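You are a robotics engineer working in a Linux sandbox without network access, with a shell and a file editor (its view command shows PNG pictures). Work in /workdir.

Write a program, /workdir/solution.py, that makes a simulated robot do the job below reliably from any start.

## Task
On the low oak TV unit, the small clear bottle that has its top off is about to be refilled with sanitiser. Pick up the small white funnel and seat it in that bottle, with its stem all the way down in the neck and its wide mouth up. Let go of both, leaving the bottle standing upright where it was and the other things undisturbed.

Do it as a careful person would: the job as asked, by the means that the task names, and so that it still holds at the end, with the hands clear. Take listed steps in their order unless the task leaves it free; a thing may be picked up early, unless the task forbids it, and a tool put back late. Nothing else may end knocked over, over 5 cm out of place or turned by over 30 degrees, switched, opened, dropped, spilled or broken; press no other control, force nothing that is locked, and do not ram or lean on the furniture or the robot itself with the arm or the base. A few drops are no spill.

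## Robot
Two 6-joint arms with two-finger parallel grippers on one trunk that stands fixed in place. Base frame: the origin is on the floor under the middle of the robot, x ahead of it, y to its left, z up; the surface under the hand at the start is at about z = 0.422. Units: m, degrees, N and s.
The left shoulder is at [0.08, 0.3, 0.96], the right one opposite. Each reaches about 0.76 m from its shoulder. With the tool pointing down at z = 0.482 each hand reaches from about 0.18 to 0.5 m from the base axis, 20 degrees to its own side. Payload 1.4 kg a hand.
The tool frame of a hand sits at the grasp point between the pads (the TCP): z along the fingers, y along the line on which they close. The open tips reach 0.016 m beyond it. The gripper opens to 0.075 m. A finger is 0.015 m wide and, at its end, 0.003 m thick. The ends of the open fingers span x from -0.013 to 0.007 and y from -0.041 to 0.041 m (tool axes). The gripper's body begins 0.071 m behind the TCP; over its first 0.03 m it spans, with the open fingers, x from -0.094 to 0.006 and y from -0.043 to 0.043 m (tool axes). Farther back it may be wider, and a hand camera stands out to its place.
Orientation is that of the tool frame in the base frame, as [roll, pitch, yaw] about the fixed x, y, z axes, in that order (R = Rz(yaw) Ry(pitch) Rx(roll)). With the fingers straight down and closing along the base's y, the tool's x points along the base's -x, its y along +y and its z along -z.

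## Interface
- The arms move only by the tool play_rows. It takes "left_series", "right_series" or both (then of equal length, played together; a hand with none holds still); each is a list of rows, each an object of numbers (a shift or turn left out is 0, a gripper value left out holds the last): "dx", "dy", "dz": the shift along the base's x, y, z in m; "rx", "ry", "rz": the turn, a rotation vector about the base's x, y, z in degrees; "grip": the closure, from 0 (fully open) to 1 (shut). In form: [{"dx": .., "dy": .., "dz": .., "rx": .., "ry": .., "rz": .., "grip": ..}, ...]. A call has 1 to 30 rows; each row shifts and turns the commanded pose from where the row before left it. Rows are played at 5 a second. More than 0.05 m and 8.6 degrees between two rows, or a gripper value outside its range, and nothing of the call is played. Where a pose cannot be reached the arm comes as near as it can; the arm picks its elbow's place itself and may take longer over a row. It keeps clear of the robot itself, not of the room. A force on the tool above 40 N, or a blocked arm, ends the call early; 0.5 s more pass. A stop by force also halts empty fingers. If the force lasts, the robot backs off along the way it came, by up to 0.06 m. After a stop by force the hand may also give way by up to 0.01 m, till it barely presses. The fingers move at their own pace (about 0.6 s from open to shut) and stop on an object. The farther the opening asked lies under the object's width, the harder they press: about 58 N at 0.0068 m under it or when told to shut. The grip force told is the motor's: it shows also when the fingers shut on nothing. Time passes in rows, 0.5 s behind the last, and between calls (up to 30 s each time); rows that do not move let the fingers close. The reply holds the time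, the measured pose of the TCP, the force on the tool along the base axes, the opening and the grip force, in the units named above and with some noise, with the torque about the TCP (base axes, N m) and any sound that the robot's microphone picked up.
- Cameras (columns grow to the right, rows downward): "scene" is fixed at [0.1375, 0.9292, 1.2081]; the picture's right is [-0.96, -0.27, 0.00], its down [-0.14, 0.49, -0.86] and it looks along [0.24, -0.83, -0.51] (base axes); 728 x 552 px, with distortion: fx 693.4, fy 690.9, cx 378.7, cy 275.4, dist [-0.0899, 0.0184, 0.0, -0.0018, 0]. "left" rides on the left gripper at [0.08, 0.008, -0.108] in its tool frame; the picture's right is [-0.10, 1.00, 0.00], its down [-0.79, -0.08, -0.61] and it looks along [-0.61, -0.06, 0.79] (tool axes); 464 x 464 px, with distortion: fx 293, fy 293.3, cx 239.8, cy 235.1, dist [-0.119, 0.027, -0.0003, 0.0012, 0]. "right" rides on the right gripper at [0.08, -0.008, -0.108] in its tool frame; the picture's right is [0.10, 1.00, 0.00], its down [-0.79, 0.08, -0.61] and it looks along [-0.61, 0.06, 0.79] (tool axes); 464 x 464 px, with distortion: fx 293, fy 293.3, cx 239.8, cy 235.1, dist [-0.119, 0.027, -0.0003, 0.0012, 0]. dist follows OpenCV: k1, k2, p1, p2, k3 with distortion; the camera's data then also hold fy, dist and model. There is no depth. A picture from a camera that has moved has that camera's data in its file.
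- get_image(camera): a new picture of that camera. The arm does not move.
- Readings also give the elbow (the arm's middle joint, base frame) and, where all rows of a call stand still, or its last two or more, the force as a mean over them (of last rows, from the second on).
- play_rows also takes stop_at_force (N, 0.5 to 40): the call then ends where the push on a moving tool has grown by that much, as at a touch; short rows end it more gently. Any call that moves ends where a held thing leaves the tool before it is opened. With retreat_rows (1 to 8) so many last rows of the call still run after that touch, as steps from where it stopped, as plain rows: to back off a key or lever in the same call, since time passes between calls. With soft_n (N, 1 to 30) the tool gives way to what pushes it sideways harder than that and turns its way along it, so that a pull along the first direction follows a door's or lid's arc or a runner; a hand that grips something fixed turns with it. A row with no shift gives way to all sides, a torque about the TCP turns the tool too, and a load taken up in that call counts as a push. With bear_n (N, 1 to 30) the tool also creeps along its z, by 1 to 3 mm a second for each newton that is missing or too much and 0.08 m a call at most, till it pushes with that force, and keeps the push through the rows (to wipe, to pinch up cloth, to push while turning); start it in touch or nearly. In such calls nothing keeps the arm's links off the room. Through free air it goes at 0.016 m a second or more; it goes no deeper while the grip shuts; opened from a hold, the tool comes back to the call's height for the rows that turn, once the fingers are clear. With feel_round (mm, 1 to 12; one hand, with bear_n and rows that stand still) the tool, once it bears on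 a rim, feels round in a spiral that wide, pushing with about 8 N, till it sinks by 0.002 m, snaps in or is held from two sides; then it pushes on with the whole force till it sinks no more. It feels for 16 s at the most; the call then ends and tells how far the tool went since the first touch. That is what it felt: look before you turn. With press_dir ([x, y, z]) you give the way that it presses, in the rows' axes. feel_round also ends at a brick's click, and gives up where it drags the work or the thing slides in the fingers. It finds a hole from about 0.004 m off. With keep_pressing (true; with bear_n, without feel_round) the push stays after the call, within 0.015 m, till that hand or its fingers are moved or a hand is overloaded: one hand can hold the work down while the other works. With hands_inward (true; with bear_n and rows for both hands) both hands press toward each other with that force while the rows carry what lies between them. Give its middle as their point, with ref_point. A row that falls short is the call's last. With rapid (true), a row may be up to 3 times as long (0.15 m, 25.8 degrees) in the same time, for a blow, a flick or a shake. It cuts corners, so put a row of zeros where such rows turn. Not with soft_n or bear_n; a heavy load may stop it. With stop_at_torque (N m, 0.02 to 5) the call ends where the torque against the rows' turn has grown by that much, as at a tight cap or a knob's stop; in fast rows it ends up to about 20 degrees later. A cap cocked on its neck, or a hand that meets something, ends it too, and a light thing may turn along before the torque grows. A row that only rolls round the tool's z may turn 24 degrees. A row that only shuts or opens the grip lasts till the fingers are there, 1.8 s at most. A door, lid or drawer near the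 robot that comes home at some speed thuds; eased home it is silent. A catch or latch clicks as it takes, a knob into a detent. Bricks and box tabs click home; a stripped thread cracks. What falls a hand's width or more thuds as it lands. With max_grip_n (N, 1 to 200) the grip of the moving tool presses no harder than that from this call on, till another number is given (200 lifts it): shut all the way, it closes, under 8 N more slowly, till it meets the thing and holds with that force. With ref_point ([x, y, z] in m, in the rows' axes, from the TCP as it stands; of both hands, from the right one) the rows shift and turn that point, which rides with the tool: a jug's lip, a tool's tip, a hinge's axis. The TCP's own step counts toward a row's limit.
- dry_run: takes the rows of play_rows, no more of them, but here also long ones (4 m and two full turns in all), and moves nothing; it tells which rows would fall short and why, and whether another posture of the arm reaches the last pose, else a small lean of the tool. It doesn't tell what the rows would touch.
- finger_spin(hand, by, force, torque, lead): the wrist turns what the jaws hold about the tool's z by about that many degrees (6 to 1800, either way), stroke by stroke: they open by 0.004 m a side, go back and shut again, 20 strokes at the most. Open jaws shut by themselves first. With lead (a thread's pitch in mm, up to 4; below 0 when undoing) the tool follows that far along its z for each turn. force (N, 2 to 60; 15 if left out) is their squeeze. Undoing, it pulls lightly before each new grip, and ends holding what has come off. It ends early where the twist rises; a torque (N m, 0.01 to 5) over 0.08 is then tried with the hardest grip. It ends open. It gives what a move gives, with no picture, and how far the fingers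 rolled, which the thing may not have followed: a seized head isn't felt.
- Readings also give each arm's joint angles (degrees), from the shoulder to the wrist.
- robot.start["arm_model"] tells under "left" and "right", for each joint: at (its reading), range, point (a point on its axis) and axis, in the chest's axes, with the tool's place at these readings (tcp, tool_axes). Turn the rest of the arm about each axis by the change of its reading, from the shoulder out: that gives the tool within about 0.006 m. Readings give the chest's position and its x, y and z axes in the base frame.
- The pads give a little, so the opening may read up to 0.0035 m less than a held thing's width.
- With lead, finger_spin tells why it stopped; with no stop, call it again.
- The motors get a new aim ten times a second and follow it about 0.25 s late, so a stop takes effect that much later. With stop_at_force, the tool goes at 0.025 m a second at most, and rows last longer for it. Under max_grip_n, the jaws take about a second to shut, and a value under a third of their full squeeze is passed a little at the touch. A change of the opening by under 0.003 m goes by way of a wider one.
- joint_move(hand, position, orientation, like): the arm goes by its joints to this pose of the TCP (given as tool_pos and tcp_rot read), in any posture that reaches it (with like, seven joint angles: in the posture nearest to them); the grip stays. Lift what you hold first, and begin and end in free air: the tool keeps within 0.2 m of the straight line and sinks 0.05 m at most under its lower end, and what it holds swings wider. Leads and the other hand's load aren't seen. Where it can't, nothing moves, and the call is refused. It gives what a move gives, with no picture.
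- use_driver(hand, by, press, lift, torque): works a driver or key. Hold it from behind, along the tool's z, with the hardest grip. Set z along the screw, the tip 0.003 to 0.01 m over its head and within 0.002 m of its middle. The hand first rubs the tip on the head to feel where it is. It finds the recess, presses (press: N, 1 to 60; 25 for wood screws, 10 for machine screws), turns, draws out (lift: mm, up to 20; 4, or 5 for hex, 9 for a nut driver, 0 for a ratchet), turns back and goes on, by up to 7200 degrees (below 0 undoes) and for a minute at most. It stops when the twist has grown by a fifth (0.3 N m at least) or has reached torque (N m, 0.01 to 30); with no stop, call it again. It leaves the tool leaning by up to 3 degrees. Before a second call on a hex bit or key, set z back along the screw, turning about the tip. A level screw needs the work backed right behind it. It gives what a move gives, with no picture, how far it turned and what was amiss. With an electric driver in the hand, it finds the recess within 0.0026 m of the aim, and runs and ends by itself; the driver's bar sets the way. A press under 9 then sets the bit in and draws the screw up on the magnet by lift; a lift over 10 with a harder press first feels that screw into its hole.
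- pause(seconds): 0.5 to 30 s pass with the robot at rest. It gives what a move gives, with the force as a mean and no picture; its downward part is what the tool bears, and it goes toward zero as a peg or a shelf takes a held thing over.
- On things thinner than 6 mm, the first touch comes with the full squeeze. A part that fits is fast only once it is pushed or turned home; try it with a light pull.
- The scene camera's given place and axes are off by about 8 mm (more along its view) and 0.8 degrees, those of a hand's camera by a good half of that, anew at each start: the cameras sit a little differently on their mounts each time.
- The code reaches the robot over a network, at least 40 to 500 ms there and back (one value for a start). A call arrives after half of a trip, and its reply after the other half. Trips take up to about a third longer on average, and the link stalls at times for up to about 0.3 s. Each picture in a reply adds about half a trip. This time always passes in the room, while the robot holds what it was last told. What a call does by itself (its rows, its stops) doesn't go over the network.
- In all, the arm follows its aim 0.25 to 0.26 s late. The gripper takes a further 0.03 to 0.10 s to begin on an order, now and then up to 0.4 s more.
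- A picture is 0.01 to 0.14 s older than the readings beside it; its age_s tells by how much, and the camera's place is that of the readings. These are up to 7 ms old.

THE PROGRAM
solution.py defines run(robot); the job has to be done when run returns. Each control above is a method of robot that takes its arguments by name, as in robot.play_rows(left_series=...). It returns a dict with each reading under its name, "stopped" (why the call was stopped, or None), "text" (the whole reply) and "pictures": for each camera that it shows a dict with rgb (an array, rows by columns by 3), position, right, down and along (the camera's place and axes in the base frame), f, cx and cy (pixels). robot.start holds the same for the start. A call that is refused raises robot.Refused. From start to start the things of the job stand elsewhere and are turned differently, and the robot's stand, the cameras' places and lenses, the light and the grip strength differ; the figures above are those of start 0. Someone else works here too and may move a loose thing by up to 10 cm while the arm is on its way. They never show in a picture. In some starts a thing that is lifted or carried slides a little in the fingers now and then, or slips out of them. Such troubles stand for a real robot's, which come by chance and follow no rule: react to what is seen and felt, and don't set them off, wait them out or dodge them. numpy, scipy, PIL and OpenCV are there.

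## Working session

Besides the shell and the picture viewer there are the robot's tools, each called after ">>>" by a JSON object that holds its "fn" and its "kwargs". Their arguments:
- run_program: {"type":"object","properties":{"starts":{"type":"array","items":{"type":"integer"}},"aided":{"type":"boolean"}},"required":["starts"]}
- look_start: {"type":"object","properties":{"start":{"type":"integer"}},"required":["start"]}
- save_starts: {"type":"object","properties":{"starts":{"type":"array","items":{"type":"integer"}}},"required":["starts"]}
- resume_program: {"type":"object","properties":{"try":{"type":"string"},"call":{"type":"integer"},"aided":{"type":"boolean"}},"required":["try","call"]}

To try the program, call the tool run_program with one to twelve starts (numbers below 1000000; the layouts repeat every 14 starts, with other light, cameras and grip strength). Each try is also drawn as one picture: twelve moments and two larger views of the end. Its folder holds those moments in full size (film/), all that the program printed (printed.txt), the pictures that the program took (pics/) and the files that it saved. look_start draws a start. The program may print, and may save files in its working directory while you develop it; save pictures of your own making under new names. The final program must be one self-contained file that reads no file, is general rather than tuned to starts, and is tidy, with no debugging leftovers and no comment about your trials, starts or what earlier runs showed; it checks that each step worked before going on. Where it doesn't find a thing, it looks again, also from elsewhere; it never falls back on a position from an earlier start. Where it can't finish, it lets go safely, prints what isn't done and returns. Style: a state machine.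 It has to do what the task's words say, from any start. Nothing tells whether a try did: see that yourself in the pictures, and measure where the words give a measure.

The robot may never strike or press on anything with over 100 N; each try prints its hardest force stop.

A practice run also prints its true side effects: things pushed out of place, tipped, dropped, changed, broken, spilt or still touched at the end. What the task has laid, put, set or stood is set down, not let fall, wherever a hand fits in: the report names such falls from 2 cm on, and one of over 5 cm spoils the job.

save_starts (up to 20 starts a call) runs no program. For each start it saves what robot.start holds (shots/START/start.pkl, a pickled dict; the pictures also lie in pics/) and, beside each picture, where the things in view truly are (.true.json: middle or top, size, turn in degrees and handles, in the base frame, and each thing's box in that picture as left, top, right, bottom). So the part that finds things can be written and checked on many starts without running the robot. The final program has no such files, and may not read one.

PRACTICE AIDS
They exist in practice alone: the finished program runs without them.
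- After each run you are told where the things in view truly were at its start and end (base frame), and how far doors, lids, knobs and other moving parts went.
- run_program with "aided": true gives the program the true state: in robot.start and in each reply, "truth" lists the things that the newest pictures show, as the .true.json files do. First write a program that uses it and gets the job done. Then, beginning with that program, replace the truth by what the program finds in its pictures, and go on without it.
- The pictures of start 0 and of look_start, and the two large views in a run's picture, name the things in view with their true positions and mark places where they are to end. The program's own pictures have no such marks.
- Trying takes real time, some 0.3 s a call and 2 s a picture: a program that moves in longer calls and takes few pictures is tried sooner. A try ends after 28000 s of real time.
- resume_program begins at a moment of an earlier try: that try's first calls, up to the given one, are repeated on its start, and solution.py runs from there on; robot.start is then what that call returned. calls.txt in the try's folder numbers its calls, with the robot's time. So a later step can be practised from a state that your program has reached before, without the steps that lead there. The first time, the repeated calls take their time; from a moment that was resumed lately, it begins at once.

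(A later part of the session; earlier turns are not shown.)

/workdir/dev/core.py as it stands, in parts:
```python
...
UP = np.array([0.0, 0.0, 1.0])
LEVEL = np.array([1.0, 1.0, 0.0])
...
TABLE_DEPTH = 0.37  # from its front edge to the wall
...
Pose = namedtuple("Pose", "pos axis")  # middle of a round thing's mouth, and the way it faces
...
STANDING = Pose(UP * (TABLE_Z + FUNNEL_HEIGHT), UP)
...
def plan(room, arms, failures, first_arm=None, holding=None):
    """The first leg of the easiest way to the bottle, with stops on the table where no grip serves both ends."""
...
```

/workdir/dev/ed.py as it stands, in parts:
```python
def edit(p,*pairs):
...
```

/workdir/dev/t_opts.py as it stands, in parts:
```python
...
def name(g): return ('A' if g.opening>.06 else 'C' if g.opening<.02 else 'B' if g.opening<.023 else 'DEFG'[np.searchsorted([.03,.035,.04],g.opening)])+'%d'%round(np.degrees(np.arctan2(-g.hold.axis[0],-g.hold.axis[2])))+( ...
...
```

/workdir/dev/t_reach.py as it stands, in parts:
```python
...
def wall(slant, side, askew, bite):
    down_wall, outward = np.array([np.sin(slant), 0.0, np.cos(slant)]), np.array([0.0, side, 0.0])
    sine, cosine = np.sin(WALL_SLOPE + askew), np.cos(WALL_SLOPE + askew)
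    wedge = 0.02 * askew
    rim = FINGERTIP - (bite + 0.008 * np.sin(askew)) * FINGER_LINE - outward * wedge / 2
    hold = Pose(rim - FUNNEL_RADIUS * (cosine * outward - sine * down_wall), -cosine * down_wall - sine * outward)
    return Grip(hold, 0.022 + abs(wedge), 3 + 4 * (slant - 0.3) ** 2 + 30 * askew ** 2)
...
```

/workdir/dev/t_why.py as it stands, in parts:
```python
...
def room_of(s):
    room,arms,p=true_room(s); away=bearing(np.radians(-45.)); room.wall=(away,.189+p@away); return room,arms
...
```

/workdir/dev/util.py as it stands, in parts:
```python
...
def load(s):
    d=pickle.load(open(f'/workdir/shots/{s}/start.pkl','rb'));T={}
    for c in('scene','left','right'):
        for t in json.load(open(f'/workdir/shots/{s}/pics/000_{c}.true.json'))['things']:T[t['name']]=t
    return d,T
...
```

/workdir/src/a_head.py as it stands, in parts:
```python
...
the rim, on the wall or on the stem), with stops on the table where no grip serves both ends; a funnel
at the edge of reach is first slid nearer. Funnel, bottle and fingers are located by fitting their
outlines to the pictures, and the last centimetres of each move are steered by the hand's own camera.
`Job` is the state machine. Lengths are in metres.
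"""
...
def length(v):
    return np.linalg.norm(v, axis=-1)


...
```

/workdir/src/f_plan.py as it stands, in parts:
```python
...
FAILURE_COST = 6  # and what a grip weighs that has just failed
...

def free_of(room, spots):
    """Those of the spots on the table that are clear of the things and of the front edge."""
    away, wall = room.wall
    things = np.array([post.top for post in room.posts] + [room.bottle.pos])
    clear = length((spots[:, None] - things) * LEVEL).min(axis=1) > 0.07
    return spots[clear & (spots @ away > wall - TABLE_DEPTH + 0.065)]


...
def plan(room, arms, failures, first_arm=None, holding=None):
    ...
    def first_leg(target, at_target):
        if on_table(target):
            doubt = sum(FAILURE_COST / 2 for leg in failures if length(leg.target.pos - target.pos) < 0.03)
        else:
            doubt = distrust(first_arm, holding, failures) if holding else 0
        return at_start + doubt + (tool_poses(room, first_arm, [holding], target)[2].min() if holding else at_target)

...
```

```bash
cd /workdir/dev; cat t_why.py; cat t_seat.py | head -50; cat hook.py; cat resume.py; cat build.py; cat sum.sh keep.sh; cat replay.py; ls ../data | tr '\n' ' ' | head -c 3000
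```

```text
from t_opts import *
def room_of(s):
    room,arms,p=true_room(s); away=bearing(np.radians(-45.)); room.wall=(away,.189+p@away); return room,arms
def why(room,arm,grips,target,spins=SPINS):
    frames = np.array([frame_along(grip.hold.axis).T for grip in grips])
    rots = frame_along(target.axis) @ turn(spins[:, None] * UP) @ frames[:, None]
    pos = target.pos - np.einsum("gsij,gj->gsi", rots, [grip.hold.pos for grip in grips])
    openings = np.array([[grip.opening] for grip in grips]); upward = rots[..., 2, :]
    fingers = (upward * [1, 0, 1]) @ FINGER_FRAME.T - np.abs(upward[..., 1:2]) * (FINGER_FRAME[:, 1] + openings[..., None] / 2)
    body = upward @ HAND_BALLS[:, :3].T - HAND_BALLS[:, 3] - 0.008
    over = pos[..., 2] + np.minimum(fingers.min(axis=-1), body.min(axis=-1)) - TABLE_Z
    G,S=np.nonzero((over>-.004)&(upward[...,2]<-.1)); p,r=pos[G,S],rots[G,S]
    q,sp=arm.solve(p,r); qb,spb=arm.solve(p+STAND_OFF*way_out(r),r)
    lim=lambda q:np.degrees(np.minimum(q-arm.limits[0],arm.limits[1]-q))
    gap=room.clearance(*arm.balls(q,openings[G,0])); gb=room.clearance(*arm.balls(qb,OPEN_GAP))
    v=np.column_stack([-over[G,S]*1000,(r[:,2,2]+.3)*50,(0.004-sp)*1000,(0.004-spb)*1000,4.5-lim(q).min(1),4.5-lim(qb).min(1),(0.008-gap)*1000,(0.003-gb)*1000])
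    tot=np.maximum(v,0).sum(1)
    for k in np.argsort(tot)[:6]: print(arm.name[0],name(grips[G[k]]),round(np.degrees(spins[S[k]])),'tot %.1f'%tot[k],dict((n,round(x,1)) for n,x in zip('table down spare spareb lim limb gap gapb'.split(),v[k].tolist()) if x>0),np.degrees(q[k]).round())
def lie(centre,yaw):
    st=lying(np.radians(yaw)); return Pose(np.r_[centre,0]+st.pos+0.0205*st.axis*LEVEL,st.axis)
if __name__=='__main__':
  for s,c,yaw in((10,[.536,-.022],82),(9,[.634,.186],-91)):
    room,arms=room_of(s); print(s,np.degrees(arms[0].limits).round())
    for a in arms: why(room,a,GRIPS,lie(c,yaw))
from t_why import *
def parts(room,arm,grip,target):
    pos,rots,costs=(v[0] for v in tool_poses(room,arm,[grip],target))
    for k in np.nonzero(np.isfinite(costs))[0]:
        q,sp=arm.solve(pos[k],rots[k]); gap=room.clearance(*arm.balls(q[None],grip.opening))[0]
        qb,_=arm.solve(pos[k]+STAND_OFF*way_out(rots[k]),rots[k]); gb=room.clearance(*arm.balls(qb[None],OPEN_GAP))[0]
        rise=np.degrees(np.arcsin(unit(pos[k]+rots[k]@arm.camera_pos-target.pos)[2]))
        print('   spin %3.0f cost %5.1f spare %4.0f gap %3.0f gb %3.0f rise %3.0f'%(np.degrees(SPINS[k]),costs[k],sp*1000,gap*1000,gb*1000,rise),np.degrees(q).round())
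if __name__=='__main__':
  for s in (11,):
    room,arms=room_of(s); a=arms[1]
    for g in GRIPS[:13:3]+GRIPS[13+11:13+16:2]:
        print(name(g)); parts(room,a,g,seated_in(room.bottle))
import pickle as _pk, time as _tm, traceback as _tb
_LOG = []; _TR = open("trace.txt", "w") if __name__ != "core" else None
_LAST = {}; _COUNT = {}; _MAX_SURVEYS = 10
def _f(v, k=1000): return "[" + " ".join("%.1f" % (x * k) for x in v) + "]"
def _p(p):
    if not p: return "None"
    if p.axis[2] > .9: return _f(p.pos) + _f(np.degrees(p.axis[:2]), 1)
    return _f(p.pos) + "<yaw %.0f tilt %.0f>" % (np.degrees(np.arctan2(p.axis[1], p.axis[0])), np.degrees(np.arccos(p.axis[2])))
def _say(*a):
    print(*a, file=_TR, flush=True)
def _truth():
    out = ""
    for t in _LAST.get("truth", []):
        if t["name"] == "small funnel": out += " TF%s t%s" % ([round(c * 1000) for c in t["centre"]], t["tilt"])
        if t["name"] == "small white-topped spray bottle": out += " TB%s t%s" % ([round(c * 1000) for c in t["centre"][:2]], t["tilt"])
    return out
def trace(tag, **k):
    n = len(_LOG)
    if tag == "state":
        a = k["job"].arm
        _COUNT[k["name"]] = _COUNT.get(k["name"], 0) + 1
        if _COUNT.get("survey", 0) > _MAX_SURVEYS or _COUNT.get("align", 0) > 9: raise RuntimeError("dev abort")
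        _say("== %s call %d t=%.0f %s %s gap %.1f held %s" % (k["name"], n, _LAST.get("clock", 0), a.name, _f(a.pos), a.gap * 1000, _p(k["job"].held)))
    elif tag in ("find_near", "track"):
        _say("  #%d %s %s %.2f %s d%s" % (n, tag, "F" if k["shape"] is FUNNEL else "B", k["agree"], _p(k["pose"]), _f(k["pose"].pos - k["expected"].pos) if k["pose"] else ""), _truth())
        _FITS.append((n, tag, "F" if k["shape"] is FUNNEL else "B", k["view"].pos, k["view"].axes, k["pose"] and tuple(k["pose"]), k["agree"], tuple(k["expected"]), np.packbits(k["view"].free > .5)))
    elif tag == "room":
        r = k["room"]
        _FITS.append((n, "room", "R", [(v.pos, v.axes, np.packbits(v.free > .5)) for v in k["views"]], None, None, 0, None))
        _say("  room F", _p(r.funnel), "B", _p(r.bottle), [_f(p.top) for p in r.posts], r.wall and (round(np.degrees(np.arctan2(r.wall[0][1], r.wall[0][0]))), round(r.wall[1], 3)), _truth())
    elif tag == "plan":
        l = k["leg"]
        _say("  plan", l and (l.arm.name, "T" if l.manner == "tug" else "R" if l.manner == "rake" else "A" if l.grip.opening > .06 else "C" if l.grip.opening < .02 else "B" if l.grip.opening < .023 else "DEFG"[np.searchsorted([.03, .035, .04], l.grip.opening)], _f(l.grip.hold.pos), _f(l.grip.hold.axis, 100), round(np.degrees(np.arctan2(-l.grip.hold.axis[0], -l.grip.hold.axis[2]))), _p(l.target)))
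    else:
        _say("  " + tag, *["%s %s" % (a, _p(b) if isinstance(b, Pose) else _f(b) if isinstance(b, np.ndarray) else b) for a, b in k.items()])
_FITS = []
class _Spy:
    def __init__(self, robot): self._r = robot; self.start = robot.start; self.Refused = robot.Refused
    def __getattr__(self, name):
        def call(**k):
            r = getattr(self._r, name)(**k)
            _LAST.update({a: r[a] for a in ("truth", "clock") if a in r})
            _LOG.append((name, k, _slim(r)))
            return r
        return call
def _slim(r):
    r = dict(r)
    r["pictures"] = {c: {a: b for a, b in p.items() if a != "rgb"} for c, p in (r.get("pictures") or {}).items()}
    return r
_run = run
def run(robot):
    t0 = _tm.process_time()
    try:
        _run(_Spy(robot))
    except Exception:
        _say(_tb.format_exc()); print(_tb.format_exc()[-60:])
    finally:
        _say("cpu %.0f" % (_tm.process_time() - t0))
        _pk.dump(dict(start=_slim(robot.start), log=_LOG, fits=_FITS), open("log.pkl", "wb"))
_run2 = run
def run(robot):
    if "arm_model" not in robot.start or len(robot.start.get("pictures") or {}) < 3:
        base = _pk.load(open("/workdir/shots/3/start.pkl", "rb")) if "arm_model" not in robot.start else robot.start
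        start = dict(base)
        start["pictures"] = {c: robot.get_image(camera=c)["pictures"][c] for c in ("left", "right", "scene")}
        start.update({k: v for k, v in robot.pause(seconds=0.5).items() if k != "pictures"})
        class R:
            def __getattr__(self, n): return getattr(robot, n)
        r = R(); r.start = start; robot_ = r
    else:
        robot_ = robot
    _run2(robot_)
import glob,sys,re
src=''.join(open(f).read() for f in sorted(glob.glob('/workdir/src/*.py')))
open('/workdir/dev/core.py','w').write(src)
if sys.argv[1:]==['final']:
    open('/workdir/solution.py','w').write(re.sub(r'^ *trace\(.*\n','',src,flags=re.M))
elif len(sys.argv)>1:
    extra=''.join('\n\n'+open('/workdir/dev/'+f.split('/')[-1]).read() for f in sys.argv[1:])
    open('/workdir/solution.py','w').write(src+extra)
#!/bin/bash
# one line of states per try
bash /workdir/dev/keep.sh
for d in /workdir/runs/$1_start*; do echo -n "$(basename $d): "; grep -E "^==|^  plan|Error|stopped|cpu" $d/trace.txt | sed -E "s/^== ([a-z_]+) call ([0-9]+).*/\1/; s/^  plan \('(.)[a-z]*', '(.)', '[^']*', '[^']*', (-?[0-9]+), '\[[^ ]* [^ ]* (...).*/(\1\2\3>\4)/; s/^  plan None/(none)/" | tr '\n' ' '; grep "^==" $d/trace.txt | tail -1 | grep -o "t=[0-9]*"; done
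#!/bin/bash
for d in /workdir/runs/*_start*; do b=$(basename $d); if [ -d $d/pics ] && [ ! -d /workdir/data/$b ]; then mkdir -p /workdir/data/$b; cp -l $d/pics/* /workdir/data/$b/ 2>/dev/null || cp $d/pics/* /workdir/data/$b/; fi; done
from util import *
import core
core.trace=lambda *a,**k:None
class Fake: pass
def frames(run):
    """(call, arm name, view, {shape: (expected, pose, agree)}, truth, gap) for each tracked picture"""
    cache=f'/tmp/frames_{run}.pkl'
    L=runlog(run)
    if os.path.exists(cache): rows=pickle.load(open(cache,'rb'))
    else:
        r=Fake(); r.start=dict(L['start']); r.start['pictures']={c:dict(p,rgb=np.zeros((8,8,3),np.uint8)) for c,p in L['start']['pictures'].items()}
        arms={n:Arm(r,n) for n in('left','right')}; rows=[]
        for n,(name,k,rep) in enumerate(L['log'],1):
            if name=='play_rows':
                arms['left' if 'left_series' in k else 'right'].read(rep)
            elif k['camera']!='scene':
                a=arms[k['camera']]; p,T=picture(run,n,L); r.get_image=lambda camera:{'pictures':{camera:p}}
                v=a.look(); fs=[f for f in L['fits'] if f[0]==n and f[1] in('track','find_near')]
                if fs: rows.append((n,a.name,np.packbits(v.free>.5),fs,a.gap))
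        pickle.dump(rows,open(cache,'wb'))
    for n,name,free,fs,gap in rows:
        p,T=picture(run,n,L); v=View(p); v.free=np.unpackbits(free).reshape(v.free.shape).astype(np.float32); v.pos,v.axes=fs[0][3],fs[0][4]
        yield n,name,v,{f[2]:(Pose(*f[7]),f[5] and Pose(*f[5]),f[6]) for f in fs},T,gap
def show(v,shape,pose,size=480,half=None,hidden_by=None,extra=()):
    P,O,K=shape.edges(pose,v.pos,.0012); keep=v.shows(P)
    if hidden_by is not None: keep&=~FUNNEL.covers(hidden_by,v.pos,P,margin=.0015)
    off=np.arange(-2,2.01,.5); st,sc=strengths(v,P,O,K,off); m,h=peaks(st,off,1.5); ok=(np.abs(m)<.8)&(h>3)
    uv=v.project(P); c=(uv.min(0)+uv.max(0))/2; half=half or np.abs(uv-c).max()*1.2; k=-size/2/half
    M=np.array([[k,0,size/2-k*c[0]],[0,k,size/2-k*c[1]]])
    im=cv2.warpAffine(v.rgb.astype(np.uint8)[...,::-1].copy(),M,(size,size),flags=cv2.INTER_CUBIC)
    for u,o,kk in zip((uv-c)*k+size/2,ok,keep): cv2.circle(im,tuple(int(x*16) for x in u),20,(255,0,0) if not kk else (0,255,0) if o else (0,0,255),-1,cv2.LINE_AA,4)
    return im
def surveys(run):
    """(call, views) for each survey"""
    L=runlog(run)
    for f in L['fits']:
        if f[1]!='room': continue
        n=f[0]; calls=[i for i in range(1,n+1) if L['log'][i-1][0]=='get_image'][-len(f[3]):]
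        views=[]
        for c,(pos,axes,free) in zip(calls,f[3]):
            p,T=picture(run,c,L); v=View(p); v.pos,v.axes=pos,axes; v.free=np.unpackbits(free)[:v.free.size].reshape(v.free.shape).astype(np.float32); v.raw=View(p); views.append(v)
        yield n,views
006_start0 006_start1 006_start4 006_start5 006_start6 006_start7 007_start0 008_start0 008_start10 008_start12 008_start13 008_start2 008_start6 009_start10 009_start11 009_start13 009_start3 009_start6 009_start9 010_start11 010_start14 010_start15 010_start16 010_start18 010_start19 010_start21 010_start8 011_start16 011_start23 011_start26 011_start27 011_start30 011_start39 011_start41 011_start6 012_start2 013_start2 014_start16 014_start27 014_start39 014_start6 015_start16 015_start17 015_start20 015_start22 015_start25 015_start27 015_start39 015_start6 016_start27 017_start39 018_start27 019_start27 020_start16 020_start22 020_start27 020_start39 021_start24 021_start28 021_start29 021_start31 021_start32 021_start33 021_start34 021_start35 021_start36 021_start37 022_start24 022_start37 023_start32 023_start35 024_start25 024_start27 025_start42 025_start44 025_start46 025_start49 025_start51 025_start52 025_start53 025_start55 026_start56 026_start57 026_start58 026_start59 026_start60 026_start61 026_start62 026_start63 026_start64 026_start65 027_start66 027_start67 027_start68 027_start69 027_start70 027_start71 027_start72 027_start73 027_start74 027_start75 027_start76 027_start77 028_start100 028_start101 028_start102 028_start103 028_start104 028_start105 028_start106 028_start107 028_start108 028_start109 028_start110 028_start111 029_start101 030_start101 031_start101 033_start107 034_start108 035_start108 036_start78 036_start79 036_start80 036_start81 036_start82 036_start83 036_start84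 036_start85 036_start86 036_start87 036_start88 036_start91 037_start1402 037_start1411 037_start1413 037_start1416 037_start1425 037_start1427 037_start1439 037_start1453 037_start1467 037_start1481 038_start112 038_start113 038_start114 038_start115 038_start116 038_start117 038_start118 038_start119 038_start120 038_start121 038_start122 038_start123 039_start114 040_start114 041_start86 042_start114 043_start86 
```

```bash
cd /workdir; python3 - <<'E'
import pickle
L=pickle.load(open('runs/043_start86/log.pkl','rb'))['log']
for i in range(106,113): print(i+1,L[i][0],str(L[i][1])[:150], L[i][2].get('left_tool_pos'), L[i][2].get('left_finger_gap'), L[i][2].get('left_force'))
calls=[(n,k) for n,k,_ in L[109:113]]
open('solution.py','w').write('''
CALLS=%r
def show(r):
    for t in r.get("truth",[]):
        if t["name"]=="small funnel": print(t["centre"],t["tilt"])
def run(robot):
    show(robot.get_image(camera="left"))
    for n,k in CALLS:
        r=getattr(robot,n)(**k); print(r["left_tool_pos"],r["left_finger_gap"])
        show(robot.get_image(camera="left"))
    show(robot.get_image(camera="scene"))
''' % calls)
E
```

```text
107 play_rows {'left_series': [{'dx': -0.0019335464253552592, 'dy': 0.00132559772067814, 'dz': -0.003740067377864198, 'rx': -0.6047397173517102, 'ry': 0.62447155626 [0.4496, 0.0463, 0.477] 0.046 [-1.3, 0.6, 1.9]
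108 get_image {'camera': 'left'} None None None
109 play_rows {'left_series': [{'dx': 0.00127219456310812, 'dy': 0.000803872323852553, 'dz': -0.0024123725078399882, 'rx': -0.5321200504187839, 'ry': -0.29765648901 [0.4497, 0.0421, 0.4735] 0.046 [-4.3, 0.8, 6.5]
110 play_rows {'left_series': [{'grip': 0.18666666666666665}, {'dx': 0.0}, {'dx': 0.0}, {'dx': 0.0}], 'max_grip_n': 6} [0.4501, 0.0429, 0.4728] 0.0612 [-2.5, -0.4, 4.2]
111 play_rows {'left_series': [{'dx': 0.004522855602966058, 'dy': 0.00040966177417990635, 'dz': 0.01650591566405879, 'rx': -0.8863358855626304, 'ry': 0.235178719619 [0.448, 0.061, 0.4879] 0.0612 [1.2, -1.0, -3.6]
112 play_rows {'left_series': [{'dx': -0.0019895353023123286, 'dy': 0.004061238471171, 'dz': 0.005188996758159314, 'rx': 0.2744372666190865, 'ry': 0.647377063258728 [0.4435, 0.0773, 0.5452] 0.0612 [2.8, -1.7, -3.6]
113 play_rows {'left_series': [{'grip': 0.0}, {'dx': 0.0}, {'dx': 0.0}, {'dx': 0.0}], 'max_grip_n': 6} [0.4426, 0.0774, 0.5452] 0.0749 [-1.0, -0.3, -2.1]
```

>>> {"fn": "resume_program", "kwargs": {"try": "043_start86", "call": 139, "aided": true}}

```text
start 86: the program ran to its end; ended at 393 s after 10 calls; force stops 0; side effects: none; picture: runs/044_start86/film.png
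truly, at the start (base frame, m): small funnel middle [0.53, 0.112, 0.445], turned 147.0 degrees; small white-topped spray bottle middle [0.621, -0.085, 0.467], turned 98.0 degrees; large black pump head middle [0.409, -0.158, 0.654], slid to -0.0 (shut 0.0, open 0.014); large black pump top middle [0.405, -0.163, 0.531], turned 165.0 degrees; large black-topped pump bottle middle [0.405, -0.163, 0.52], turned 165.0 degrees; small pink pump middle [0.565, -0.005, 0.533], slid to -0.0 (shut 0.0, open 0.006); pink spray button middle [0.623, 0.057, 0.533], slid to -0.0 (shut 0.0, open 0.005); clear spray cover middle [0.623, 0.057, 0.529], turned -35.0 degrees; pink pump top middle [0.561, -0.001, 0.474], turned -41.0 degrees; pink spray top middle [0.623, 0.057, 0.475], turned -35.0 degrees; small pink-topped lotion bottle middle [0.561, -0.001, 0.467], turned -41.0 degrees; small pink-topped spray bottle middle [0.623, 0.057, 0.467], turned -35.0 degrees
truly, at the end (base frame, m): small funnel middle [0.45, 0.043, 0.445], turned 156.0 degrees; small white-topped spray bottle middle [0.621, -0.085, 0.467], turned 98.0 degrees; small pink pump middle [0.565, -0.005, 0.533], slid to -0.0 (shut 0.0, open 0.006); pink pump top middle [0.561, -0.001, 0.474], turned -41.0 degrees; small pink-topped lotion bottle middle [0.561, -0.001, 0.467], turned -41.0 degrees; pink spray button middle [0.623, 0.057, 0.533], slid to -0.0 (shut 0.0, open 0.005); clear spray cover middle [0.623, 0.057, 0.529], turned -35.0 degrees; pink spray top middle [0.623, 0.057, 0.475], turned -35.0 degrees; small pink-topped spray bottle middle [0.623, 0.057, 0.467], turned -35.0 degrees; large black pump head middle [0.409, -0.158, 0.654], slid to -0.0 (shut 0.0, open 0.014); large black pump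 top middle [0.405, -0.163, 0.531], turned 165.0 degrees; large black-topped pump bottle middle [0.405, -0.163, 0.52], turned 165.0 degrees; white spray button middle [0.725, 0.092, 0.432], slid to -0.0 (shut 0.0, open 0.005); clear spray cover middle [0.728, 0.089, 0.432], turned -135.0 degrees; white spray top middle [0.766, 0.05, 0.436], turned -135.0 degrees
truly, parts that move: large black pump head slides from 0 (shut) to 14 (open) mm: -0 at the start, -0 to -0 on the way, -0 at the end; small pink pump slides from 0 (shut) to 6 (open) mm: -0 at the start, -0 to -0 on the way, -0 at the end; pink spray button slides from 0 (shut) to 5 (open) mm: -0 at the start, -0 to -0 on the way, -0 at the end; white spray button slides from 0 (shut) to 5 (open) mm: -0 at the start, -0 to -0 on the way, -0 at the end
[0.451, 0.044, 0.446] 2
[0.4542, 0.0438, 0.4728] 0.061
[0.451, 0.043, 0.445] 0
[0.4463, 0.0611, 0.4874] 0.061
[0.45, 0.043, 0.446] 1
[0.4426, 0.0778, 0.5452] 0.061
[0.45, 0.043, 0.445] 0
[0.4426, 0.0775, 0.5455] 0.0752
[0.45, 0.043, 0.445] 0
[0.45, 0.043, 0.445] 0
```

```bash
cd /workdir/dev; python3 build.py; sed -n 1,30p t_opts.py; cat > t_edge.py <<'E'
from t_why import *
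import core
msgs=[]
core.trace=lambda tag,**k: msgs.append(k) if tag=='cost' else None
orig=core.resting_places
def edge(room,p): return p.pos@room.wall[0]-room.wall[1]+TABLE_DEPTH
for s in (2,16,11,13):
  for dw in (0,-.012):
    room,arms=room_of(s); room.wall=(room.wall[0],room.wall[1]+dw)
    for a in arms: a.table_error=-.005
    if s in (11,13): room.funnel=Pose(np.array([.55,.16,0])+STANDING.pos,UP)
    for label,flt in (('all',lambda p:True),('far standing',lambda p:p.axis[2]<.8 or edge(room,p)>.09),('far all',lambda p:edge(room,Pose(p.pos-.02*p.axis*LEVEL,p.axis))>.09)):
        core.resting_places=lambda r:[p for p in orig(r) if flt(p)]
        msgs.clear(); leg=core.plan(room,arms,[])
        print(s,dw,label,leg and (leg.arm.name,name(leg.grip),(leg.target.pos*1000).round(),leg.target.axis.round(2),round(edge(room,leg.target)*1000)),msgs[-1:] )
E
time python3 t_edge.py
```

```text
from replay import *
def true_room(s):
    d,T=load(s); room=Room.__new__(Room); c=lambda n:np.array(T[n]['centre'])
    room.funnel=Pose(at_height(c(FN),STANDING.pos[2]),UP); room.bottle=Pose(at_height(c(BN),.513),UP)
    p=c('large black-topped pump bottle'); room.posts=[Post(at_height(p,TABLE_Z+.2),.045),Post(at_height(p,TABLE_Z+.25),.035)]
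    room.posts+=[Post(at_height(p+o,.546),.018) for o in([.156,.162,0],[.218,.22,0])]
    r=Fake(); r.start=d; return room,[Arm(r,'left'),Arm(r,'right')],p
def name(g): return ('A' if g.opening>.06 else 'C' if g.opening<.02 else 'B' if g.opening<.023 else 'DEFG'[np.searchsorted([.03,.035,.04],g.opening)])+'%d'%round(np.degrees(np.arctan2(-g.hold.axis[0],-g.hold.axis[2])))+('' if g.opening>.03 else '+-'[int(g.hold.axis[1]>0)])+("'" if g.cost==1.5 else '')
if __name__=='__main__':
    for s,wall in((13,None),(11,None),(2,None)):
        room,arms,p=true_room(s); away=bearing(np.radians(-45.)); 
        room.wall=(away,float(sys.argv[1])+p@away); a=arms[1]; print('layout',s,'wall',room.wall[1],'bottle to wall',room.wall[1]-room.bottle.pos@away)
        pos,rots,costs=tool_poses(room,a,GRIPS,seated_in(room.bottle)); out=[]
        for g in range(len(GRIPS)):
            if not np.isfinite(costs[g].min()): continue
            k=costs[g].argmin(); q,sp=a.solve(pos[g,k],rots[g,k]); gap=room.clearance(*a.balls(q[None],GRIPS[g].opening),False)[0]
            ok=np.isfinite(costs[g]); best=np.degrees(a.solve(pos[g,ok],rots[g,ok])[0][:,2]).max()
            out.append((costs[g,k]+GRIPS[g].cost,name(GRIPS[g]),np.degrees(q).round(),'spare %.0f gap %.0f'%(sp*1000,gap*1000),'max elbow %.0f'%best))
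        for o in sorted(out,key=lambda o:o[0])[:9]: print(' %.1f'%o[0],*o[1:])
2 0 all ('left', 'A38', array([454.,  43., 470.]), array([0., 0., 1.]), 70) [{'total': np.float64(15.1), 'rest': np.float64(15.0)}]
2 0 far standing ('left', 'A38', array([479.,  18., 470.]), array([0., 0., 1.]), 105) [{'total': np.float64(15.4), 'rest': np.float64(15.2)}]
2 0 far all ('left', 'A38', array([479.,  18., 470.]), array([0., 0., 1.]), 105) [{'total': np.float64(15.4), 'rest': np.float64(15.2)}]
2 -0.012 all ('left', 'A38', array([445.,  51., 470.]), array([0., 0., 1.]), 70) [{'total': np.float64(15.6), 'rest': np.float64(15.6)}]
2 -0.012 far standing ('left', 'A38', array([470.,  27., 470.]), array([0., 0., 1.]), 105) [{'total': np.float64(15.7), 'rest': np.float64(15.7)}]
2 -0.012 far all ('left', 'A38', array([470.,  27., 470.]), array([0., 0., 1.]), 105) [{'total': np.float64(15.7), 'rest': np.float64(15.7)}]Traceback (most recent call last):
  File "/workdir/dev/t_edge.py", line 9, in <module>
    room,arms=room_of(s); room.wall=(room.wall[0],room.wall[1]+dw)
              ~~~~~~~^^^
  File "/workdir/dev/t_why.py", line 3, in room_of
    room,arms,p=true_room(s); away=bearing(np.radians(-45.)); room.wall=(away,.189+p@away); return room,arms
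                ~~~~~~~~~^^^
  File "/workdir/dev/t_opts.py", line 3, in true_room
    d,T=load(s); room=Room.__new__(Room); c=lambda n:np.array(T[n]['centre'])
        ~~~~^^^
  File "/workdir/dev/util.py", line 7, in load
    d=pickle.load(open(f'/workdir/shots/{s}/start.pkl','rb'));T={}
                  ~~~~^^^^^^^^^^^^^^^^^^^^^^^^^^^^^^^^^^^^^^
FileNotFoundError: [Errno 2] No such file or directory: '/workdir/shots/16/start.pkl'

real	0m38.479s
user	0m36.879s
sys	0m0.695s
```

```bash
cd /workdir/dev; python3 - <<'E'
from ed import edit
edit('f_plan.py',
('''def free_of(room, spots):
    """Those of the spots on the table that are clear of the things and of the front edge."""
    away, wall = room.wall
    things = np.array([post.top for post in room.posts] + [room.bottle.pos])
    clear = length((spots[:, None] - things) * LEVEL).min(axis=1) > 0.07
    return spots[clear & (spots @ away > wall - TABLE_DEPTH + 0.065)]
''','''def from_edge(room, spots):
    """How far spots on the table are from its front edge."""
    away, wall = room.wall
    return spots @ away - wall + TABLE_DEPTH


def free_of(room, spots):
    """Those of the spots on the table that are clear of the things and of the front edge."""
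    things = np.array([post.top for post in room.posts] + [room.bottle.pos])
    clear = length((spots[:, None] - things) * LEVEL).min(axis=1) > 0.07
    return spots[clear & (from_edge(room, spots) > 0.065)]
'''),
('''            doubt = sum(FAILURE_COST / 2 for leg in failures if length(leg.target.pos - target.pos) < 0.03)
''','''            doubt = sum(FAILURE_COST / 2 for leg in failures if length(leg.target.pos - target.pos) < 0.03)
            doubt += max((0.105 - from_edge(room, target.pos - 0.02 * target.axis)) / 0.025, 0) ** 2  # it may roll off
'''))
edit('a_head.py',
('''at the edge of reach is first slid nearer. Funnel, bottle and fingers are located by fitting their
outlines to the pictures, and the last centimetres of each move are steered by the hand's own camera.
`Job` is the state machine. Lengths are in metres.''','''at the edge of reach is first tugged or raked nearer. Funnel, bottle and fingers are located by fitting
their outlines to the pictures, and the last centimetres of each move are steered by the hand's own camera.
`Job` is the state machine. Lengths are in metres.'''))
E
python3 build.py hook.py resume.py; python3 lint.py; ls ../shots; sed -n 20,32p ../runs/021_start37/calls.txt; cat ../runs/021_start37/trace.txt | grep -E "^==|room|plan" | head -20 | cut -c1-250
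```

```text
lines 1702 True True True
long 609 212 trace("follow", move=self.chain(path[-1])[0] - self.chain(pa
long 1129 124 trace("find_near", view=view, shape=shape, pose=fits and fit
long 1282 121 trace("neck", depth=round(self.depth() * 1000, 1), miss=-sel
long 1636 128 return _f(p.pos) + "<yaw %.0f tilt %.0f>" % (np.degrees(np.a
long 1643 135 if t["name"] == "small white-topped spray bottle": out += " 
long 1651 151 _say("== %s call %d t=%.0f %s %s gap %.1f held %s" % (k["nam
long 1653 185 _say("  #%d %s %s %.2f %s d%s" % (n, tag, "F" if k["shape"] 
long 1654 199 _FITS.append((n, tag, "F" if k["shape"] is FUNNEL else "B", 
long 1657 124 _FITS.append((n, "room", "R", [(v.pos, v.axes, np.packbits(v
long 1658 190 _say("  room F", _p(r.funnel), "B", _p(r.bottle), [_f(p.top)
long 1661 399 _say("  plan", l and (l.arm.name, "T" if l.manner == "tug" e
long 1663 141 _say("  " + tag, *["%s %s" % (a, _p(b) if isinstance(b, Pose
unused ['_', '__getattr__', '__init__']
undefined set()
0
1
10
11
12
13
2
3
4
5
6
7
8
9
20 75.0 s play_rows
21 75.5 s get_image
22 77.6 s play_rows
23 79.8 s play_rows
24 83.0 s play_rows
25 85.0 s play_rows
26 89.3 s play_rows
27 89.8 s get_image
28 92.0 s play_rows
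29 92.5 s get_image
30 96.6 s play_rows
31 97.1 s get_image
32 101.3 s play_rows
== survey call 0 t=0 left [356.4 241.7 799.5] gap 75.0 held None
  room F [562.7 152.6 469.5][0.0 0.0] B [479.5 79.8 513.0][0.0 0.0] ['[601.4 26.2 546.0]', '[661.7 81.4 546.0]', '[438.3 -134.0 622.0]', '[438.3 -134.0 672.0]'] (-46, np.float64(0.592))  TF[560, 160, 445] t0 TB[477, 87] t0
== choose call 13 t=28 left [311.1 330.9 801.3] gap 75.0 held None
  plan ('left', 'A', '[-3.2 0.0 2.6]', '[-66.9 0.0 -74.3]', 42, '[479.5 79.8 538.5][0.0 0.0]')
== approach call 13 t=28 left [311.1 330.9 801.3] gap 75.0 held None
== reach call 15 t=63 left [538.0 178.1 548.4] gap 75.0 held None
  plan ('left', 'A', '[-3.2 0.0 2.6]', '[-61.6 0.0 -78.8]', 38, '[475.3 87.7 538.5][0.0 0.0]')
== recover call 21 t=75 left [543.8 176.9 510.2] gap 60.5 held None
== survey call 25 t=85 left [517.5 199.0 583.0] gap 74.7 held None
  room F [631.8 164.8 444.2]<yaw -90 tilt 67> B [471.2 90.7 513.0][0.0 0.0] ['[589.1 34.6 546.0]', '[654.0 92.5 546.0]', '[425.6 -119.1 622.0]', '[425.6 -119.1 672.0]'] (-46, np.float64(0.572))  TF[634, 186, 435] t67 TB[477, 87] t0
== choose call 36 t=109 left [311.5 330.4 799.6] gap 74.7 held None
  plan None
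== survey call 36 t=109 left [311.5 330.4 799.6] gap 74.7 held None
  room F [654.5 162.1 444.2]<yaw -96 tilt 67> B [490.0 87.9 513.0][0.0 0.0] ['[610.1 31.3 546.0]', '[676.9 87.7 546.0]', '[442.8 -127.8 622.0]', '[442.8 -127.8 672.0]'] (-48, np.float64(0.582))  TF[634, 186, 435] t67 TB[477, 87] t0
== choose call 53 t=181 left [311.2 330.2 799.5] gap 74.7 held None
  plan None
== survey call 53 t=181 left [311.2 330.2 799.5] gap 74.7 held None
  room F [652.2 162.8 444.2]<yaw -90 tilt 67> B [488.9 89.8 513.0][0.0 0.0] ['[607.6 32.1 546.0]', '[672.3 88.1 546.0]', '[442.3 -125.0 622.0]', '[442.3 -125.0 672.0]'] (-48, np.float64(0.578))  TF[634, 186, 435] t67 TB[477, 87] t0
== choose call 70 t=253 left [311.6 330.9 800.4] gap 74.7 held None
  plan None
```

>>> {"fn": "resume_program", "kwargs": {"try": "021_start37", "call": 26, "aided": true}}

```text
start 37: the program ran to its end; ended at 810 s after 228 calls; force stops 0; side effects: none; picture: runs/045_start37/film.png
truly, at the start (base frame, m): small funnel middle [0.56, 0.16, 0.445], turned -67.0 degrees; small white-topped spray bottle middle [0.477, 0.087, 0.467], turned 123.0 degrees; large black pump head middle [0.444, -0.123, 0.654], slid to -0.0 (shut 0.0, open 0.014); large black pump top middle [0.441, -0.128, 0.531], turned 165.0 degrees; large black-topped pump bottle middle [0.441, -0.128, 0.52], turned 165.0 degrees; small pink pump middle [0.6, 0.031, 0.533], slid to -0.0 (shut 0.0, open 0.006); pink pump top middle [0.596, 0.034, 0.474], turned -41.0 degrees; small pink-topped lotion bottle middle [0.596, 0.034, 0.467], turned -41.0 degrees; pink spray button middle [0.658, 0.092, 0.533], slid to -0.0 (shut 0.0, open 0.005); clear spray cover middle [0.658, 0.092, 0.529], turned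 -35.0 degrees; pink spray top middle [0.658, 0.092, 0.475], turned -35.0 degrees
truly, at the end (base frame, m): small funnel middle [0.477, 0.087, 0.515], turned -93.0 degrees; small white-topped spray bottle middle [0.477, 0.087, 0.467], turned 123.0 degrees; large black pump head middle [0.444, -0.123, 0.654], slid to -0.0 (shut 0.0, open 0.014); large black pump top middle [0.441, -0.128, 0.531], turned 165.0 degrees; large black-topped pump bottle middle [0.441, -0.128, 0.52], turned 165.0 degrees
truly, parts that move: large black pump head slides from 0 (shut) to 14 (open) mm: -0 at the start, -0 to -0 on the way, -0 at the end; small pink pump slides from 0 (shut) to 6 (open) mm: -0 at the start, -0 to -0 on the way, -0 at the end; pink spray button slides from 0 (shut) to 5 (open) mm: -0 at the start, -0 to -0 on the way, -0 at the end; white spray button slides from 0 (shut) to 5 (open) mm: -0 at the start, -0 to -0 on the way, -0 at the end
Done: the funnel is seated in the bottle.
```

```bash
cd /workdir; bash dev/sum.sh 045; grep -E "^==|rake|room" runs/045_start37/trace.txt | sed -E 's/ B \[.*(TF\[[^]]*\] t[0-9]*).*/ \1/' | cut -c1-150 | head -50
```

```text
045_start37: survey choose (lR25>444) approach reach (lR0>444) rake survey choose (lR48>444) approach reach (lR-1>444) rake survey choose (lR13>444) approach reach (lR35>444) rake survey choose (lR4>444) approach reach (lR28>444) rake survey choose (lT17>444) approach reach (lR-15>444) rake survey choose (lR12>444) approach reach (lT17>444) grip tug survey choose (lB48>538) approach reach (lB48>538) grip carry align enter insert check finish cpu 247 t=804
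== survey call 0 t=0 left [309.3 329.2 800.8] gap 74.4 held None
  room F [636.5 162.0 444.2]<yaw -90 tilt 67> TF[634, 186, 435] t67
== choose call 13 t=117 left [313.1 331.2 799.7] gap 74.4 held None
  rake choice [620.2 200.6 464.8] gap 52 cost 0.0 stroke [-1.6 45.0 0.0]
== approach call 13 t=117 left [313.1 331.2 799.7] gap 74.4 held None
== reach call 15 t=153 left [582.4 199.5 541.6] gap 74.4 held None
  rake choice [614.4 199.7 463.9] gap 31 cost 0.1 stroke [1.6 45.0 0.0]
== rake call 17 t=158 left [580.9 195.2 542.0] gap 74.4 held None
  raked view 0
  raked view 0
== survey call 29 t=186 left [575.4 240.5 523.3] gap 74.4 held None
  room F [639.8 206.8 444.2]<yaw -83 tilt 67> TF[633, 227, 435] t67
== choose call 40 t=211 left [313.0 333.6 800.9] gap 74.4 held None
  rake choice [623.1 245.3 463.0] gap 89 cost 0.0 stroke [20.1 22.3 0.0]
== approach call 40 t=211 left [313.0 333.6 800.9] gap 74.4 held None
== reach call 42 t=247 left [586.7 247.9 540.4] gap 74.4 held None
  rake choice [617.0 239.2 462.1] gap 73 cost 0.0 stroke [21.6 20.8 0.0]
== rake call 44 t=252 left [582.1 236.9 538.2] gap 74.4 held None
  raked view 0
  raked view 0
== survey call 55 t=276 left [569.5 240.8 520.1] gap 74.4 held None
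  room F [645.1 204.3 444.2]<yaw -90 tilt 67> TF[633, 228, 435] t67
== choose call 66 t=302 left [311.7 329.6 800.2] gap 74.4 held None
  rake choice [626.2 241.8 464.7] gap 88 cost 0.1 stroke [23.0 19.3 0.0]
== approach call 66 t=302 left [311.7 329.6 800.2] gap 74.4 held None
== reach call 68 t=337 left [589.6 239.0 541.9] gap 74.4 held None
  rake choice [621.0 243.5 464.9] gap 87 cost 0.0 stroke [24.3 17.6 0.0]
== rake call 70 t=342 left [581.2 240.7 538.7] gap 74.4 held None
  raked view 0
  raked view 0
== survey call 81 t=368 left [583.2 241.2 525.4] gap 74.4 held None
  room F [648.6 204.9 444.2]<yaw -96 tilt 67> TF[633, 228, 435] t67
== choose call 92 t=392 left [311.2 329.9 799.3] gap 74.4 held None
  rake choice [627.4 241.0 466.3] gap 76 cost 0.4 stroke [20.1 22.3 0.0]
== approach call 92 t=392 left [311.2 329.9 799.3] gap 74.4 held None
== reach call 94 t=428 left [590.0 234.0 544.1] gap 74.4 held None
  rake choice [619.3 244.1 464.8] gap 86 cost 0.0 stroke [21.6 20.8 0.0]
== rake call 96 t=433 left [579.0 241.9 538.0] gap 74.4 held None
  raked view 0
  raked view 0
== survey call 107 t=459 left [575.2 237.6 518.6] gap 74.4 held None
  room F [634.2 204.9 444.2]<yaw -90 tilt 67> TF[632, 229, 435] t67
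== choose call 118 t=484 left [311.9 328.9 801.8] gap 74.4 held None
== approach call 118 t=484 left [311.9 328.9 801.8] gap 74.4 held None
== reach call 120 t=520 left [576.8 204.2 540.7] gap 74.4 held None
  rake choice [613.0 241.8 459.8] gap 74 cost 0.0 stroke [21.6 20.8 0.0]
== rake call 122 t=527 left [576.6 238.7 538.4] gap 74.4 held None
  raked view 0
  raked view 0
== survey call 133 t=551 left [565.7 238.1 516.7] gap 74.4 held None
```

```bash
cd /workdir; grep -E "^==|rake|room" runs/045_start37/trace.txt | sed -E 's/ B \[.*(TF\[[^]]*\] t[0-9]*).*/ \1/' | cut -c1-150 | sed -n 50,85p; cat dev/t_rk.py
```

```text
== survey call 133 t=551 left [565.7 238.1 516.7] gap 74.4 held None
  room F [653.5 203.2 444.2]<yaw -90 tilt 67> TF[632, 230, 435] t67
== choose call 144 t=576 left [312.2 329.3 800.5] gap 74.4 held None
  rake choice [632.2 240.1 469.2] gap 79 cost 1.6 stroke [23.0 19.3 0.0]
== approach call 144 t=576 left [312.2 329.3 800.5] gap 74.4 held None
== reach call 146 t=612 left [594.2 232.6 546.2] gap 74.4 held None
== grip call 156 t=633 left [612.8 218.2 457.6] gap 34.4 held None
== tug call 160 t=644 left [612.2 219.1 455.3] gap 4.1 held [2.9 -16.7 27.2]<yaw -100 tilt 117>
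== survey call 166 t=660 left [524.7 172.3 529.4] gap 74.3 held None
  room F [582.1 172.8 444.2]<yaw -124 tilt 67> TF[592, 192, 435] t67
== choose call 177 t=685 left [312.4 328.9 801.6] gap 74.3 held None
== approach call 177 t=685 left [312.4 328.9 801.6] gap 74.3 held None
== reach call 179 t=721 left [553.5 179.9 545.3] gap 74.3 held None
== grip call 189 t=742 left [586.2 176.8 458.7] gap 22.2 held None
== carry call 199 t=759 left [586.5 179.3 478.4] gap 4.4 held [5.6 -20.6 12.0]<yaw -149 tilt 129>
== align call 202 t=769 left [438.2 126.0 618.6] gap 4.3 held [5.7 -20.8 12.2]<yaw -150 tilt 131>
== enter call 206 t=776 left [476.5 106.7 571.4] gap 4.3 held [5.9 -20.7 11.5]<yaw -150 tilt 130>
== insert call 214 t=787 left [473.1 106.0 553.9] gap 4.3 held [6.0 -20.6 11.3]<yaw -150 tilt 130>
== check call 222 t=804 left [440.9 119.1 609.3] gap 74.7 held None
== finish call 223 t=804 left [441.1 118.9 609.8] gap 74.7 held None
from replay import *
run=sys.argv[1]; L=runlog(run); T=open(f'/workdir/runs/{run}/trace.txt').read().split('\n')
rows=[]
for i,l in enumerate(T):
    if l.startswith('== rake'):
        n=int(l.split()[3]); ims=[]
        ch=[x for x in T[:i] if x.startswith('  rake choice')][-1]; print(ch)
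        for k in range(n,n+8):
            if L['log'][k-1][0]=='get_image' and len(ims)<3:
                p,tr=picture(run,k,L); t=tr.get(FN); v=View(p)
                print('  ',k,t and (t['centre'],t['tilt']))
                im=cv2.resize((255*(p['rgb']/255)**.7).astype(np.uint8)[::-1,::-1,::-1][130:400,100:370],(400,400)); ims.append(im)
        for x in T[i+1:i+6]:
            if 'follow' in x: print(x[:130])
        while len(ims)<3: ims.append(ims[-1]*0)
        rows.append(np.hstack(ims))
cv2.imwrite('/tmp/rk.png',np.vstack(rows))
```

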